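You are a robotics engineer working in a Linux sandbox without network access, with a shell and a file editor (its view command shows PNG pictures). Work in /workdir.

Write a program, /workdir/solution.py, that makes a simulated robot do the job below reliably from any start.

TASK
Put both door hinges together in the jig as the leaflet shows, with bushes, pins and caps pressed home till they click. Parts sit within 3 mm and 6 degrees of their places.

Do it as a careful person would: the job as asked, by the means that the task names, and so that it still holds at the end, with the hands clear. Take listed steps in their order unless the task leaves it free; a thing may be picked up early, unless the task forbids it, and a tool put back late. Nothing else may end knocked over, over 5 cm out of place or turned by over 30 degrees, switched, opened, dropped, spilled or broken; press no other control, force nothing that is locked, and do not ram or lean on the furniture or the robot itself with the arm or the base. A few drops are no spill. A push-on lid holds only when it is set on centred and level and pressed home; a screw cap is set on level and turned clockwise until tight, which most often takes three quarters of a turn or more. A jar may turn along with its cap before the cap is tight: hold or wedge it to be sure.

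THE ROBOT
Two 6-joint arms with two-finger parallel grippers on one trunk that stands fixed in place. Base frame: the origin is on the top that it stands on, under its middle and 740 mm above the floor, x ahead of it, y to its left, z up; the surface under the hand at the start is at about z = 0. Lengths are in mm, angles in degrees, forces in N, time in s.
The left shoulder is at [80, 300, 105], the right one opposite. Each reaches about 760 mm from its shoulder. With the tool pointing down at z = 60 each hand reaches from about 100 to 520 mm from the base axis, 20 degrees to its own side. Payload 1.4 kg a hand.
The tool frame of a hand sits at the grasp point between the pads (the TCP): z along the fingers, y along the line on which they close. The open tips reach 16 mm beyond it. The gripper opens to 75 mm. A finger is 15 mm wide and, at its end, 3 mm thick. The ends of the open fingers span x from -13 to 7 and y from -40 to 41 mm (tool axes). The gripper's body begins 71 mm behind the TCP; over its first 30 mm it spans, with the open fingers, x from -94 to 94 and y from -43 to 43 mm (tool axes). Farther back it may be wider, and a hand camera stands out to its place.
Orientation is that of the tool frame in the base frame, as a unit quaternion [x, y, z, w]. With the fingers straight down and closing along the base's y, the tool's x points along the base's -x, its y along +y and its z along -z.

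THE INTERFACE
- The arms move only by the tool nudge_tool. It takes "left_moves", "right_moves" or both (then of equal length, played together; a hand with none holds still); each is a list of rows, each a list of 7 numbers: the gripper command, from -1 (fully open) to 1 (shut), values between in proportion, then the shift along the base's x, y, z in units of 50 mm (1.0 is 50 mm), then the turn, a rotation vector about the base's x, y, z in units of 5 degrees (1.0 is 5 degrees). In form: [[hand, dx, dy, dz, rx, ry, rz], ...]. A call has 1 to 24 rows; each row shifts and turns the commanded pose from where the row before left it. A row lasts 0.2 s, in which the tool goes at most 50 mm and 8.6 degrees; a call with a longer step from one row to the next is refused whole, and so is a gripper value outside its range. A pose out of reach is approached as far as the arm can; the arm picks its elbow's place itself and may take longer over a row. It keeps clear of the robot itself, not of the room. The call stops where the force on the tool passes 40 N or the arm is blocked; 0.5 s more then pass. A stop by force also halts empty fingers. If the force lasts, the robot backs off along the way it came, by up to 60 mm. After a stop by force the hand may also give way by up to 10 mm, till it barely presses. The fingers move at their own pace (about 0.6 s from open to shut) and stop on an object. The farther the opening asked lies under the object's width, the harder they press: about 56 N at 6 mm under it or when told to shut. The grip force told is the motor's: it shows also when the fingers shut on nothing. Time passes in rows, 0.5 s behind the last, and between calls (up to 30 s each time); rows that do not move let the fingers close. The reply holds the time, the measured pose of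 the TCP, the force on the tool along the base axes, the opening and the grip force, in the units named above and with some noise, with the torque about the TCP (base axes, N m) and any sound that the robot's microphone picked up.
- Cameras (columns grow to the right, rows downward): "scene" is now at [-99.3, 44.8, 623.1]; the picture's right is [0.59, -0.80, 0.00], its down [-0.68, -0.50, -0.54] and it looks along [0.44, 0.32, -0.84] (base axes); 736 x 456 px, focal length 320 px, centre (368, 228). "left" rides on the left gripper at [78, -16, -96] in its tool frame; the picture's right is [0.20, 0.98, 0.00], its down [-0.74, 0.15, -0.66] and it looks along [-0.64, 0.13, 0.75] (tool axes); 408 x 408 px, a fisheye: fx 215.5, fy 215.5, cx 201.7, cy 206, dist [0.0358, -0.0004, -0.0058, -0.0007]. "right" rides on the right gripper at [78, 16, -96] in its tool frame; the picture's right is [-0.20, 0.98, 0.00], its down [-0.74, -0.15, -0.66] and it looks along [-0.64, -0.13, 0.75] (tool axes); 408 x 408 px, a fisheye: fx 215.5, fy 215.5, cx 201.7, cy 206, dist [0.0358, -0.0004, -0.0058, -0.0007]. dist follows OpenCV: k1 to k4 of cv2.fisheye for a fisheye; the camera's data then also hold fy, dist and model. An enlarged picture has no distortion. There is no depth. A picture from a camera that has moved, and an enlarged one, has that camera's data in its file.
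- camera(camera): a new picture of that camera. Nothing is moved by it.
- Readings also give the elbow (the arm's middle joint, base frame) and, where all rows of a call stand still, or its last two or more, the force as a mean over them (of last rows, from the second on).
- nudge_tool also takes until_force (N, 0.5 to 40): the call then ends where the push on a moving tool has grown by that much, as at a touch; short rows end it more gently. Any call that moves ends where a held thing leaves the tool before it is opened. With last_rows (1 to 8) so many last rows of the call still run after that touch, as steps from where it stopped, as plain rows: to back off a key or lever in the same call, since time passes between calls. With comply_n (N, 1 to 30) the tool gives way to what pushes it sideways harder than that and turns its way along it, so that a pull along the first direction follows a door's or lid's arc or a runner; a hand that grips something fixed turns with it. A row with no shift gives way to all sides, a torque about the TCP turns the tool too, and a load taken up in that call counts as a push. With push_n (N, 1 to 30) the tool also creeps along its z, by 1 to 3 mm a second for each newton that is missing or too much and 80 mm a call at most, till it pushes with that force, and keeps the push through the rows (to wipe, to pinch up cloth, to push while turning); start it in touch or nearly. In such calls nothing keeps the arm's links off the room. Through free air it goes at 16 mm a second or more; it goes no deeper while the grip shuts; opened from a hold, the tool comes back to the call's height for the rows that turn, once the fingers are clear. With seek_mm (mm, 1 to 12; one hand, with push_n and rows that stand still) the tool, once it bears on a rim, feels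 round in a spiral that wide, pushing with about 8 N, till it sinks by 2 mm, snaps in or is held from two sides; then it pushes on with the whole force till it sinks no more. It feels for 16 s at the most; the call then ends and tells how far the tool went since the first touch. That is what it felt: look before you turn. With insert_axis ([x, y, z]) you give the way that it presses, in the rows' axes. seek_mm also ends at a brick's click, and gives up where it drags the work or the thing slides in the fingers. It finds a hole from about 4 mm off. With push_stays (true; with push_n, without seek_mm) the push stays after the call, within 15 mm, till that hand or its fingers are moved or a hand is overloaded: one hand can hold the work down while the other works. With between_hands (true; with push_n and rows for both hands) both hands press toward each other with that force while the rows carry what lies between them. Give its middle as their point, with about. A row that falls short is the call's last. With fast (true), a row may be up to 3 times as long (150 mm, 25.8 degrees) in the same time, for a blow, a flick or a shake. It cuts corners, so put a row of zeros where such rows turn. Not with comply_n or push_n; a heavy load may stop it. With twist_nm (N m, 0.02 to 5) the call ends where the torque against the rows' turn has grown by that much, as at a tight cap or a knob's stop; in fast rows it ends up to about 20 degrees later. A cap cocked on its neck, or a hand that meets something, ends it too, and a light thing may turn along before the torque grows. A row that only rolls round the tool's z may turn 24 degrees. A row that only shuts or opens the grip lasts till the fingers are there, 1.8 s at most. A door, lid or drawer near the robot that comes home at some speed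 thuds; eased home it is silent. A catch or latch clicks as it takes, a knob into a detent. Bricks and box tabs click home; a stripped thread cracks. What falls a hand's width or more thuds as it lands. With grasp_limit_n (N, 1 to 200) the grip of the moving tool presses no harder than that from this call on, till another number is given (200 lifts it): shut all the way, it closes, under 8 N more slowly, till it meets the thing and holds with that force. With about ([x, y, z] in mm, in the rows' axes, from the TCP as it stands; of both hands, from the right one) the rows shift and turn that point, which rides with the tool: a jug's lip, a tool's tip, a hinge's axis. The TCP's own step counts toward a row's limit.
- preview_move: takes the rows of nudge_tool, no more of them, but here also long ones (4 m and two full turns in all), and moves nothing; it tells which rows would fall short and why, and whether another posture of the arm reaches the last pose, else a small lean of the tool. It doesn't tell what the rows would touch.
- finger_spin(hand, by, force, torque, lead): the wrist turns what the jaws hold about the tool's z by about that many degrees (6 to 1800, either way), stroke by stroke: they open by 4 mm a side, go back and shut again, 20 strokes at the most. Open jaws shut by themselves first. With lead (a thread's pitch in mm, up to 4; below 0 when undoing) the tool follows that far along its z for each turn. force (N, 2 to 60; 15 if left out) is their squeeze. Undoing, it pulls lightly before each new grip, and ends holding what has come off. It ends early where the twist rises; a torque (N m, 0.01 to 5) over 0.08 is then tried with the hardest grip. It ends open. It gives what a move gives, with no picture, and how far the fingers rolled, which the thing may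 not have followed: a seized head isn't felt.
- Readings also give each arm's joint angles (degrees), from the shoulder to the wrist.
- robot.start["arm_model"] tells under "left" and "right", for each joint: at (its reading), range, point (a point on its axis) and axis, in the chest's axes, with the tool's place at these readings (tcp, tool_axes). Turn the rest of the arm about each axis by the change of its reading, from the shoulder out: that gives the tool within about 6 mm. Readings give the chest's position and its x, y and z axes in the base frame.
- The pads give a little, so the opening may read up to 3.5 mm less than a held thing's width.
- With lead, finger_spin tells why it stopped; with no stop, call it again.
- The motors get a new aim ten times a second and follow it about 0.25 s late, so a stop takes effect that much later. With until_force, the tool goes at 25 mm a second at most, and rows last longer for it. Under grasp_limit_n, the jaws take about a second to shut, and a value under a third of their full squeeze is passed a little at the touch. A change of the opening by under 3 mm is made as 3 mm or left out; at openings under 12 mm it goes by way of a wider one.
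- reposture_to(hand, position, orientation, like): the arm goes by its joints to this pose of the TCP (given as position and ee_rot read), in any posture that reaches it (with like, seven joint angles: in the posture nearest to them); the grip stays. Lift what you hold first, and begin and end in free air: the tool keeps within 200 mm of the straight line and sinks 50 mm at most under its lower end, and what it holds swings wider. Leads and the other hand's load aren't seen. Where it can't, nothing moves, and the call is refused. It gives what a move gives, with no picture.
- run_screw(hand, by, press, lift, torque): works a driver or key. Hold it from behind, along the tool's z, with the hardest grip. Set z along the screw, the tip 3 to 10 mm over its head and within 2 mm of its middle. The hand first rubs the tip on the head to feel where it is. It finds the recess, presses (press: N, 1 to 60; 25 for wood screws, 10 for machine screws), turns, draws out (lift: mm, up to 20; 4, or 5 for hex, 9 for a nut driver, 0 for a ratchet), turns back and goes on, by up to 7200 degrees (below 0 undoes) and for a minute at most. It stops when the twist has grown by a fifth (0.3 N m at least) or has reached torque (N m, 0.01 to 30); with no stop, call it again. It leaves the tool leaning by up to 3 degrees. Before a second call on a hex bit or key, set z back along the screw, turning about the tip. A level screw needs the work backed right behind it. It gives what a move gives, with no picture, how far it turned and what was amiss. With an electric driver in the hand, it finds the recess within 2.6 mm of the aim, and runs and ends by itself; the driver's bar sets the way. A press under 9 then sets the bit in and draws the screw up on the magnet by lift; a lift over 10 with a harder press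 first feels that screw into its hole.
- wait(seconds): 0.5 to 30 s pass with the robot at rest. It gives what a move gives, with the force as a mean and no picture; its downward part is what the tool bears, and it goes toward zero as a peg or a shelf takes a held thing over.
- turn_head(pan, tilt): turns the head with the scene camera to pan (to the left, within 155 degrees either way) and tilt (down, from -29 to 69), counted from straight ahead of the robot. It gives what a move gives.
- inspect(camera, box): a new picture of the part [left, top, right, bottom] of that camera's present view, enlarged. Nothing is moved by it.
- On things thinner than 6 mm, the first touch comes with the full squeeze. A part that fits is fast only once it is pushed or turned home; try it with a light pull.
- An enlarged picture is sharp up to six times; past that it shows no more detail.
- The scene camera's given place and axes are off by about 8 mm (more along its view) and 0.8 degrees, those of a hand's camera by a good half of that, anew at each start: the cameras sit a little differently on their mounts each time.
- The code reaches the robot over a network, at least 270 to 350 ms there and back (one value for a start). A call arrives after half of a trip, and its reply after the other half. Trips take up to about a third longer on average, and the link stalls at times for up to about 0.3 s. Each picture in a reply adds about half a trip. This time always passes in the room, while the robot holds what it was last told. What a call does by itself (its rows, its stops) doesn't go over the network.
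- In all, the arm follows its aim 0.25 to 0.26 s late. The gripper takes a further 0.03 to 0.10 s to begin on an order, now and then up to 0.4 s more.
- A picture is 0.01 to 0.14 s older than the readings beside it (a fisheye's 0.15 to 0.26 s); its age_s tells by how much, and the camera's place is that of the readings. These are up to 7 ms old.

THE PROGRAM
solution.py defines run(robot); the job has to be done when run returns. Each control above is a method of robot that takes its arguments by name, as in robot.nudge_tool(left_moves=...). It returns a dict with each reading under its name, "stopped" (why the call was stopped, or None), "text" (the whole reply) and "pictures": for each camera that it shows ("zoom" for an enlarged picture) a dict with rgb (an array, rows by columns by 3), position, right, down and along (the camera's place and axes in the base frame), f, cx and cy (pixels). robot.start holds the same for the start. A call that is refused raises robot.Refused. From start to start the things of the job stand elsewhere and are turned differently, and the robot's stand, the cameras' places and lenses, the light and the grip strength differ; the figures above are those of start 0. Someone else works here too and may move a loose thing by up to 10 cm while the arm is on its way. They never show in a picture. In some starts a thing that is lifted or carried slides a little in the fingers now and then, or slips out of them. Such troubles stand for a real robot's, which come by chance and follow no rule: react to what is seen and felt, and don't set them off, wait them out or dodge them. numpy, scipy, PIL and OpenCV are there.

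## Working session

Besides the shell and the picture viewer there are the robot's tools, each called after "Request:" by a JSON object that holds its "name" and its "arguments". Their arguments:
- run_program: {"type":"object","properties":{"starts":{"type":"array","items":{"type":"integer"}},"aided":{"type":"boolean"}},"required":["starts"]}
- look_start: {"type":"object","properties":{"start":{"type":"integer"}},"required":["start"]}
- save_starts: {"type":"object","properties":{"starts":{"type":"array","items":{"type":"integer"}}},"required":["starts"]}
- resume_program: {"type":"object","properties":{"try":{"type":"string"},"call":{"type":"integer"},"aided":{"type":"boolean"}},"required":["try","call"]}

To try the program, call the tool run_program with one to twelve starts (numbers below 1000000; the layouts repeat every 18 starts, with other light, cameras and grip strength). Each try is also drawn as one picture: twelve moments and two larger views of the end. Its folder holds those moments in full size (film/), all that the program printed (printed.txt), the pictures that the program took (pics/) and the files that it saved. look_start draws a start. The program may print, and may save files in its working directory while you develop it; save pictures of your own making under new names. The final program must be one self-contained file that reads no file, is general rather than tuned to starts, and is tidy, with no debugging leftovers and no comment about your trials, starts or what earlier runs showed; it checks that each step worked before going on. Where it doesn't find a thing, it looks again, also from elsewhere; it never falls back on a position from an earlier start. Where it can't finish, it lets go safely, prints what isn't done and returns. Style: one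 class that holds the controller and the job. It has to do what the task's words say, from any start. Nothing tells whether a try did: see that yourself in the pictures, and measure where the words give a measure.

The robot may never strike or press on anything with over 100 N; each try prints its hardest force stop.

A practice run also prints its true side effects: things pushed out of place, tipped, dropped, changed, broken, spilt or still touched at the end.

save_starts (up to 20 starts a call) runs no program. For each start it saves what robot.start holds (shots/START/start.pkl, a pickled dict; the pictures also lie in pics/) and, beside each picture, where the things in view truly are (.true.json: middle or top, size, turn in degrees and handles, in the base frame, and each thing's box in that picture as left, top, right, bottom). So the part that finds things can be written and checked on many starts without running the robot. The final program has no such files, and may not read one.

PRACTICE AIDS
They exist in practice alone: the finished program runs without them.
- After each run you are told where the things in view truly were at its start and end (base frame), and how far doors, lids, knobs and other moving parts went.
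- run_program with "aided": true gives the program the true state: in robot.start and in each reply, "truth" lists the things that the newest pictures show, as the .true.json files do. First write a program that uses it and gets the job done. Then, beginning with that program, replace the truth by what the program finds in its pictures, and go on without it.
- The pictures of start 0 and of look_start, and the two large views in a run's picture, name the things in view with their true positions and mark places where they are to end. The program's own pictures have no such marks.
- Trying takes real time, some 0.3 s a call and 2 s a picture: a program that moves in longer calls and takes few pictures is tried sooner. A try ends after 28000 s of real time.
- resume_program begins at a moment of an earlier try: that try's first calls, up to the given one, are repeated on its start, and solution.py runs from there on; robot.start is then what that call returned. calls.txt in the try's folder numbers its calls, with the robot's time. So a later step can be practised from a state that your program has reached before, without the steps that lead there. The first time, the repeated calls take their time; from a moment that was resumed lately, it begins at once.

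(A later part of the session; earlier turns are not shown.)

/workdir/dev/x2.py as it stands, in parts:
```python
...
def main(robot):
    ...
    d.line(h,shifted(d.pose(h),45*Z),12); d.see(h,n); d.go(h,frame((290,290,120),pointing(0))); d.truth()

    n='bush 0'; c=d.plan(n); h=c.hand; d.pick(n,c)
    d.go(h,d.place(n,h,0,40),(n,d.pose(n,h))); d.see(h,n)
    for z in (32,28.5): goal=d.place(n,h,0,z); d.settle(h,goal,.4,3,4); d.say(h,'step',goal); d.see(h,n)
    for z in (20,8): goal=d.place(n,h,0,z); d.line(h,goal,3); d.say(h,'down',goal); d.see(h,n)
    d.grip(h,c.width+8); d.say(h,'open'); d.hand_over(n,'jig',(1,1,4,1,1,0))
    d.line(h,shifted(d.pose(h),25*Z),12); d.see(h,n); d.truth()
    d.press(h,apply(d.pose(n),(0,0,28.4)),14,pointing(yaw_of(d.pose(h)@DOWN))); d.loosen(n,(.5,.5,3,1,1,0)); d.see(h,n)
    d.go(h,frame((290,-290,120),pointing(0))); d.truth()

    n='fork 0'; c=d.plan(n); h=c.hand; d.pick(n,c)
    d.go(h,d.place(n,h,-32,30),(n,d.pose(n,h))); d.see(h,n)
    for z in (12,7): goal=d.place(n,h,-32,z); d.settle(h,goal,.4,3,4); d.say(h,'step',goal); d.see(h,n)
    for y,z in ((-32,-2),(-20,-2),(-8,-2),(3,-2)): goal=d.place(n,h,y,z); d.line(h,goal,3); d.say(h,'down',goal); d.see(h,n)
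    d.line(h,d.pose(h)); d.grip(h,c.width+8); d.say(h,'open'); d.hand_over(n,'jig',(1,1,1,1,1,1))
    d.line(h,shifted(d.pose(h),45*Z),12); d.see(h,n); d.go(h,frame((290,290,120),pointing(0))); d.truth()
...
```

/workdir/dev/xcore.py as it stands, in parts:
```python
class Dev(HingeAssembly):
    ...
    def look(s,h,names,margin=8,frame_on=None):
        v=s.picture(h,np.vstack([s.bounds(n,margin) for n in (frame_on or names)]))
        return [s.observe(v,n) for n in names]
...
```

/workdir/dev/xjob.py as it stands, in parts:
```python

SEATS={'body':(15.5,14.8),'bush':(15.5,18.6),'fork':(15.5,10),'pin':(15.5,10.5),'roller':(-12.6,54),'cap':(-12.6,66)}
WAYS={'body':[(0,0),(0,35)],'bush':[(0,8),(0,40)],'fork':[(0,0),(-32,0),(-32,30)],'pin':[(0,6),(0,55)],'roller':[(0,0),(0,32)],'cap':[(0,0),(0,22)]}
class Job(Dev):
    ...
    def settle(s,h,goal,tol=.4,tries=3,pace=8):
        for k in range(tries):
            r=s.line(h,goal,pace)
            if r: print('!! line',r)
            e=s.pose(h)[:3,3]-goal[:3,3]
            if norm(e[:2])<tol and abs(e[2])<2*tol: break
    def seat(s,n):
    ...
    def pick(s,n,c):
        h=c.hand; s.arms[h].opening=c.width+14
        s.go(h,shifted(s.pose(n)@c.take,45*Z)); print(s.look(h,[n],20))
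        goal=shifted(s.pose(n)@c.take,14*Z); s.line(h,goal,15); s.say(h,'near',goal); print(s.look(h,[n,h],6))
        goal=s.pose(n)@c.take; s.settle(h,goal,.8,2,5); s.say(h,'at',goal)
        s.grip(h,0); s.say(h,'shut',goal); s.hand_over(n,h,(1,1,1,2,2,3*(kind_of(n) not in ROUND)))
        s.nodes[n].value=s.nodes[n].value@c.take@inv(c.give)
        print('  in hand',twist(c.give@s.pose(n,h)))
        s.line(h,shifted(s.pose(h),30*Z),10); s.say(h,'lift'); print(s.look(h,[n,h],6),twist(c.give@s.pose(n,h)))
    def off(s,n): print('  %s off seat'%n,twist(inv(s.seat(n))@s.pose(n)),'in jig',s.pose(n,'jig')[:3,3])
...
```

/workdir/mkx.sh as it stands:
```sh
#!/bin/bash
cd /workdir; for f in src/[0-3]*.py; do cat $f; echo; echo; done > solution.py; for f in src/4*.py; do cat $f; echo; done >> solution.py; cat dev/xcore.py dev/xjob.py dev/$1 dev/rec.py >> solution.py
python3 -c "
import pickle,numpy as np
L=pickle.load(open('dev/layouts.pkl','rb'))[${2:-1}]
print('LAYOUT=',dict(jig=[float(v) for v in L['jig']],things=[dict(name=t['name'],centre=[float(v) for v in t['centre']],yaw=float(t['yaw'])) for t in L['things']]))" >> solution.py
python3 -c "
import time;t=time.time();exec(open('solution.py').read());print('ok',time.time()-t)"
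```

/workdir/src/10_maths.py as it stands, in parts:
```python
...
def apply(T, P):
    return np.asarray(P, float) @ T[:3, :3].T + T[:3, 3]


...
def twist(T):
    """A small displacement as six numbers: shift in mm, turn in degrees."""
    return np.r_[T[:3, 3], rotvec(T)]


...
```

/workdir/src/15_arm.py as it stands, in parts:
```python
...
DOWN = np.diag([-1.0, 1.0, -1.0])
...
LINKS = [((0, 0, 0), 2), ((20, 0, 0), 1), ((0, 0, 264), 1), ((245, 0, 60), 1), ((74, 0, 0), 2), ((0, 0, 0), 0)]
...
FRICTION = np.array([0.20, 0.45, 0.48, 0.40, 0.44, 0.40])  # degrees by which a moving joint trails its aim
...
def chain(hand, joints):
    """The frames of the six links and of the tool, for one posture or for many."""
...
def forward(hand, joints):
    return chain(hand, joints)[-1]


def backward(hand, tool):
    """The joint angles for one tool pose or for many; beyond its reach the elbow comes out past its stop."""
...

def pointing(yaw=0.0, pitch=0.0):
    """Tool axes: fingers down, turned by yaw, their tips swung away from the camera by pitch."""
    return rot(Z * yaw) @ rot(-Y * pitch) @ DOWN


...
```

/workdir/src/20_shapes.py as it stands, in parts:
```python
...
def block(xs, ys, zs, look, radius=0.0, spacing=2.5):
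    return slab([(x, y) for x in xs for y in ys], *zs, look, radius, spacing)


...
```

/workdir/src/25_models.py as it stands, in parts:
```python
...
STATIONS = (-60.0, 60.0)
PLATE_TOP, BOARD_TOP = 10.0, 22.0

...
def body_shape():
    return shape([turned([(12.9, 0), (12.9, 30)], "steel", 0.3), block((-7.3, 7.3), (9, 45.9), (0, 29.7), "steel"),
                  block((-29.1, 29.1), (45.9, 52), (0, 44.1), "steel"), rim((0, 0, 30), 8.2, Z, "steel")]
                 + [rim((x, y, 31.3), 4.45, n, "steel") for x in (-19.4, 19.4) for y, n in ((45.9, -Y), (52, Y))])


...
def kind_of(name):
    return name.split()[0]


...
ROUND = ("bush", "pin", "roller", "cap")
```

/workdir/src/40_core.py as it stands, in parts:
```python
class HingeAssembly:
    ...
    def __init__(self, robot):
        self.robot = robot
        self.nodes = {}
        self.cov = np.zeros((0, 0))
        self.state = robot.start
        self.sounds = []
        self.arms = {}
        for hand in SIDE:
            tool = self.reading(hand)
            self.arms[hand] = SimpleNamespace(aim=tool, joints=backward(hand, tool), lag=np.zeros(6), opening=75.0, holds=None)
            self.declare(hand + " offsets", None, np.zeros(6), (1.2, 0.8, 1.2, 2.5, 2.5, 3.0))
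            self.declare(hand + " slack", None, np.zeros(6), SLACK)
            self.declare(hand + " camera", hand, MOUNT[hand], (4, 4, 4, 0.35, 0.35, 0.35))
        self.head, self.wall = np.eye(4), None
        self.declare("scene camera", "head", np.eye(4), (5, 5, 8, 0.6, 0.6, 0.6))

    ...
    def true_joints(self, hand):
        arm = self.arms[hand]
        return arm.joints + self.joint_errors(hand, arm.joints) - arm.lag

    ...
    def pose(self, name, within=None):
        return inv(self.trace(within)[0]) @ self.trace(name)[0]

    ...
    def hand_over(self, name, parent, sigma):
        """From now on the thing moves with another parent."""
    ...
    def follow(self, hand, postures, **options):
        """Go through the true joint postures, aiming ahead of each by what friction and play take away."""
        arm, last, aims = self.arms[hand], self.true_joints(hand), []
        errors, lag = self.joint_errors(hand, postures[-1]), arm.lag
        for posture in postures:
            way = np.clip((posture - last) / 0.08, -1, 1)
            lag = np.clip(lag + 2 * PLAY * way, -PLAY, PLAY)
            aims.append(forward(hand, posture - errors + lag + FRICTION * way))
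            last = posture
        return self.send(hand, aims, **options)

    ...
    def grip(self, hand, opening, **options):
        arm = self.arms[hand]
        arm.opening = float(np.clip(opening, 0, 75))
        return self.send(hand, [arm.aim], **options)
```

```bash
cd /workdir; python3 - <<'EOF'
s=open('dev/x2.py').read()
s=s.replace("d.pose(h)@DOWN","d.pose(h)[:3,:3]@DOWN")
open('dev/x2.py','w').write(s)
s=open('src/25_models.py').read()
s=s.replace("PLATE_TOP, BOARD_TOP = 10.0, 22.0","PLATE_TOP, BOARD_TOP = 13.2, 22.0").replace('block((-7.3, 7.3), (9, 45.9), (0, 29.7), "steel")','block((-8, 8), (9, 45.9), (0, 29.7), "steel", 0.8)').replace("14.6","16")
open('src/25_models.py','w').write(s)
s=open('dev/xjob.py').read()
s=s.replace("SEATS={'body':(15.5,14.8),'bush':(15.5,18.6),'fork':(15.5,10),","SEATS={'body':(15.2,18),'bush':(15.5,18.6),'fork':(15.2,12.5),")
s=s.replace("""            e=s.pose(h)[:3,3]-goal[:3,3]
""","""            e=s.pose(h)[:3,3]-goal[:3,3]; miss=backward(h,goal)-s.true_joints(h); print('      miss',miss,e)
""")
s=s.replace("print(s.look(h,[n,h],6),twist(c.give","print(s.look(h,[n],6),twist(c.give")
s=s.replace("s.hand_over(n,h,(1,1,1,2,2,3*(kind_of(n) not in ROUND)))","s.hand_over(n,h,(.7,.7,.3,1,1,3*(kind_of(n) not in ROUND))); s.arms[h].weight={'body':2.2,'fork':1.8,'pin':.45,'bush':.15}.get(kind_of(n),0)")
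open('dev/xjob.py','w').write(s)
s=open('src/40_core.py').read()
s=s.replace("opening=75.0, holds=None)","opening=75.0, weight=0.0)")
s=s.replace("""            aims.append(forward(hand, posture - errors + lag + FRICTION * way))""","""            aims.append(forward(hand, posture - errors + lag + FRICTION * way + yielding(hand, posture, Z * arm.weight)))""")
s=s.replace("""        arm.opening = float(np.clip(opening, 0, 75))
""","""        arm.opening, arm.weight = float(np.clip(opening, 0, 75)), 0.0
""")
open('src/40_core.py','w').write(s)
s=open('src/15_arm.py').read()
s=s.replace("MAST =","STIFFNESS = np.array([80, 80, 80, 40, 10, 10])  # of the joints, in N m per radian\nMAST =",1)
s=s.replace("def pointing(",'''def yielding(hand, joints, force):
    """By how many degrees the joints' aims must lead for the fingertips to exert the force."""
    frames = chain(hand, joints)
    tip = apply(frames[-1], (0, 0, 12))
    return np.degrees([np.cross(tip - T[:3, 3], force) @ T[:3, axis] / 1000 for T, (_, axis) in zip(frames, LINKS)] / STIFFNESS)


def pointing(''')
open('src/15_arm.py','w').write(s)
EOF
./mkx.sh x2.py 1
```

```text
ok 0.6473076343536377
```

Request:
{"name": "run_program", "arguments": {"starts": [1], "aided": true}}

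```text
start 1: the program ran to its end; ended at 284 s after 183 calls; force stops 2, the hardest at 42 N; side effects: none; picture: runs/017_start1/film.png
truly, at the start (base frame, mm): body leaf middle [286.0, 191.0, 22.0], turned -93.0 degrees; forked door leaf middle [26.0, 162.0, 33.0], turned -68.0 degrees; stop roller middle [210.0, -361.0, 28.0], turned 120.0 degrees; body leaf middle [289.0, 295.0, 22.0], turned -125.0 degrees; forked door leaf middle [152.0, 156.0, 33.0], turned -55.0 degrees; stop roller middle [279.0, -320.0, 28.0], turned 120.0 degrees; hinge bush middle [235.0, -404.0, 36.0], turned 120.0 degrees; hinge pin middle [260.0, -447.0, 32.0], turned 120.0 degrees; roller cap middle [185.0, -317.0, 29.0], turned 120.0 degrees; hinge bush middle [304.0, -364.0, 36.0], turned 120.0 degrees; hinge pin middle [329.0, -407.0, 32.0], turned 120.0 degrees; roller cap middle [254.0, -277.0, 29.0], turned 120.0 degrees; hinge parts board middle [257.0, -362.0, 15.0], turned -60.0 degrees; leaflet middle [510.0, -56.0, 133.0], turned -95.0 degrees; work gloves middle [549.0, -512.0, 13.0], turned -98.0 degrees
truly, at the end (base frame, mm): body leaf middle [210.0, 10.0, 40.0], turned -90.0 degrees; forked door leaf middle [166.0, 10.0, 45.0], turned -90.0 degrees; body leaf middle [289.0, 295.0, 22.0], turned -125.0 degrees; forked door leaf middle [209.0, 130.0, 33.0], turned -35.0 degrees; hinge bush middle [190.0, 10.0, 36.0], turned -136.0 degrees; hinge pin middle [241.0, -517.0, 32.0], turned 106.0 degrees; roller cap middle [171.0, 8.0, 63.0], turned -142.0 degrees; hinge bush middle [133.0, 108.0, 9.0], turned -152.0 degrees; leaflet middle [510.0, -56.0, 133.0], turned -95.0 degrees
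-2.69  5.74  1.23 -0.28 -0.11] F [0.9, 2.3, 8.3] w 15.0 53.0 {'stops so far': '2, the hardest at 42 N'}
   #177 see jig       found 0.67 n  97 surprise  5.9 [-0.14 -0.5  -0.67 -0.05 -0.01  0.04]
   #177 see fork 0    found 0.45 n 161 surprise  1.4 [-0.4   0.2  -0.53  0.07 -0.08  0.05]
   #177 see roller 0  found 0.12 n  65 surprise 19.9 [12.24  3.12 -0.18  0.02 -0.54 -0.56]
  roller 0 off seat [ 2.34  3.7  20.3   0.34  1.24 -0.12] in jig [-57.34  -8.53  77.11]
#178 down t=279 [169.7   2.3  95. ] err [ 3.35 -2.78 17.52  2.12 -0.58 -0.05] F [1.0, 2.2, 15.8] w 15.0 52.8 {'stops so far': '2, the hardest at 42 N'}
   #179 see jig       found 0.69 n  92 surprise  2.9 [-0.28 -0.06 -0.76 -0.01  0.    0.11]
   #179 see fork 0    found 0.42 n 178 surprise  2.3 [-0.43 -0.   -0.54  0.04 -0.09  0.05]
   #179 see roller 0  found 0.11 n  68 surprise 19.6 [11.75  2.66 -0.64 -0.63 -0.43 -0.46]
  roller 0 off seat [ 2.26  3.7  20.24  0.6   2.11 -0.09] in jig [-57.42  -8.53  77.05]
#180 open t=281 [173.4   0.7  95.7] err  F [1.9, 0.8, 14.1] w 31.8 0.1 {'stops so far': '2, the hardest at 42 N'}
   #182 see jig       found 0.63 n 119 surprise  2.5 [ 0.71 -0.44  0.77 -0.09 -0.17 -0.01]
   #182 see fork 0    found 0.38 n 179 surprise  6.6 [-0.42 -0.28 -0.13 -0.01 -0.09  0.13]
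   #182 see roller 0  found 0.07 n  88 surprise 19.7 [12.65  3.19 -1.29  0.21  1.1  -0.52]
  roller 0 off seat [ 3.64  7.71 20.3   1.74  1.84 -0.14] in jig [-56.03  -4.52  77.11]
   TRUTH body leaf [210.0, 10.0, 40.0] -90.0 [58.0, 65.0, 44.0] in jig [-57.14  33.69  39.82] {'tilt': 0, 'foot_top_z': [18.0, 62.0]}
   TRUTH forked door leaf [166.0, 10.0, 45.0] -90.0 [58.0, 64.0, 65.0] in jig [-56.7  -10.31  44.86] {'tilt': 0, 'foot_top_z': [12.0, 77.0]}
   TRUTH hinge bush [190.0, 10.0, 36.0] -136.0 [22.0, 22.0, 28.0] in jig [-56.94  13.69  35.84] {'tilt': 0, 'foot_top_z': [22.0, 50.0]}
   TRUTH roller cap [171.0, 8.0, 63.0] -142.0 [16.0, 16.0, 13.0] in jig [-54.74  -5.27  62.85] {'tilt': 0, 'foot_top_z': [56.0, 69.0]}
Traceback (most recent call last):
  File "solution.py", line 1075, in run
    try: main(r)
         ~~~~^^^
  File "solution.py", line 1035, in main
    n='cap 0'; c=d.plan(n); h=c.hand; d.pick(n,c)
                 ~~~~~~^^^
  File "solution.py", line 958, in plan
    c=s.best_carry(n,g,a,b); print('=====',n,c.hand,c.cost,c.width); return c
                                             ^^^^^^
AttributeError: 'types.SimpleNamespace' object has no attribute 'hand'

real 158 s, cpu 29 s, 184 calls
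```

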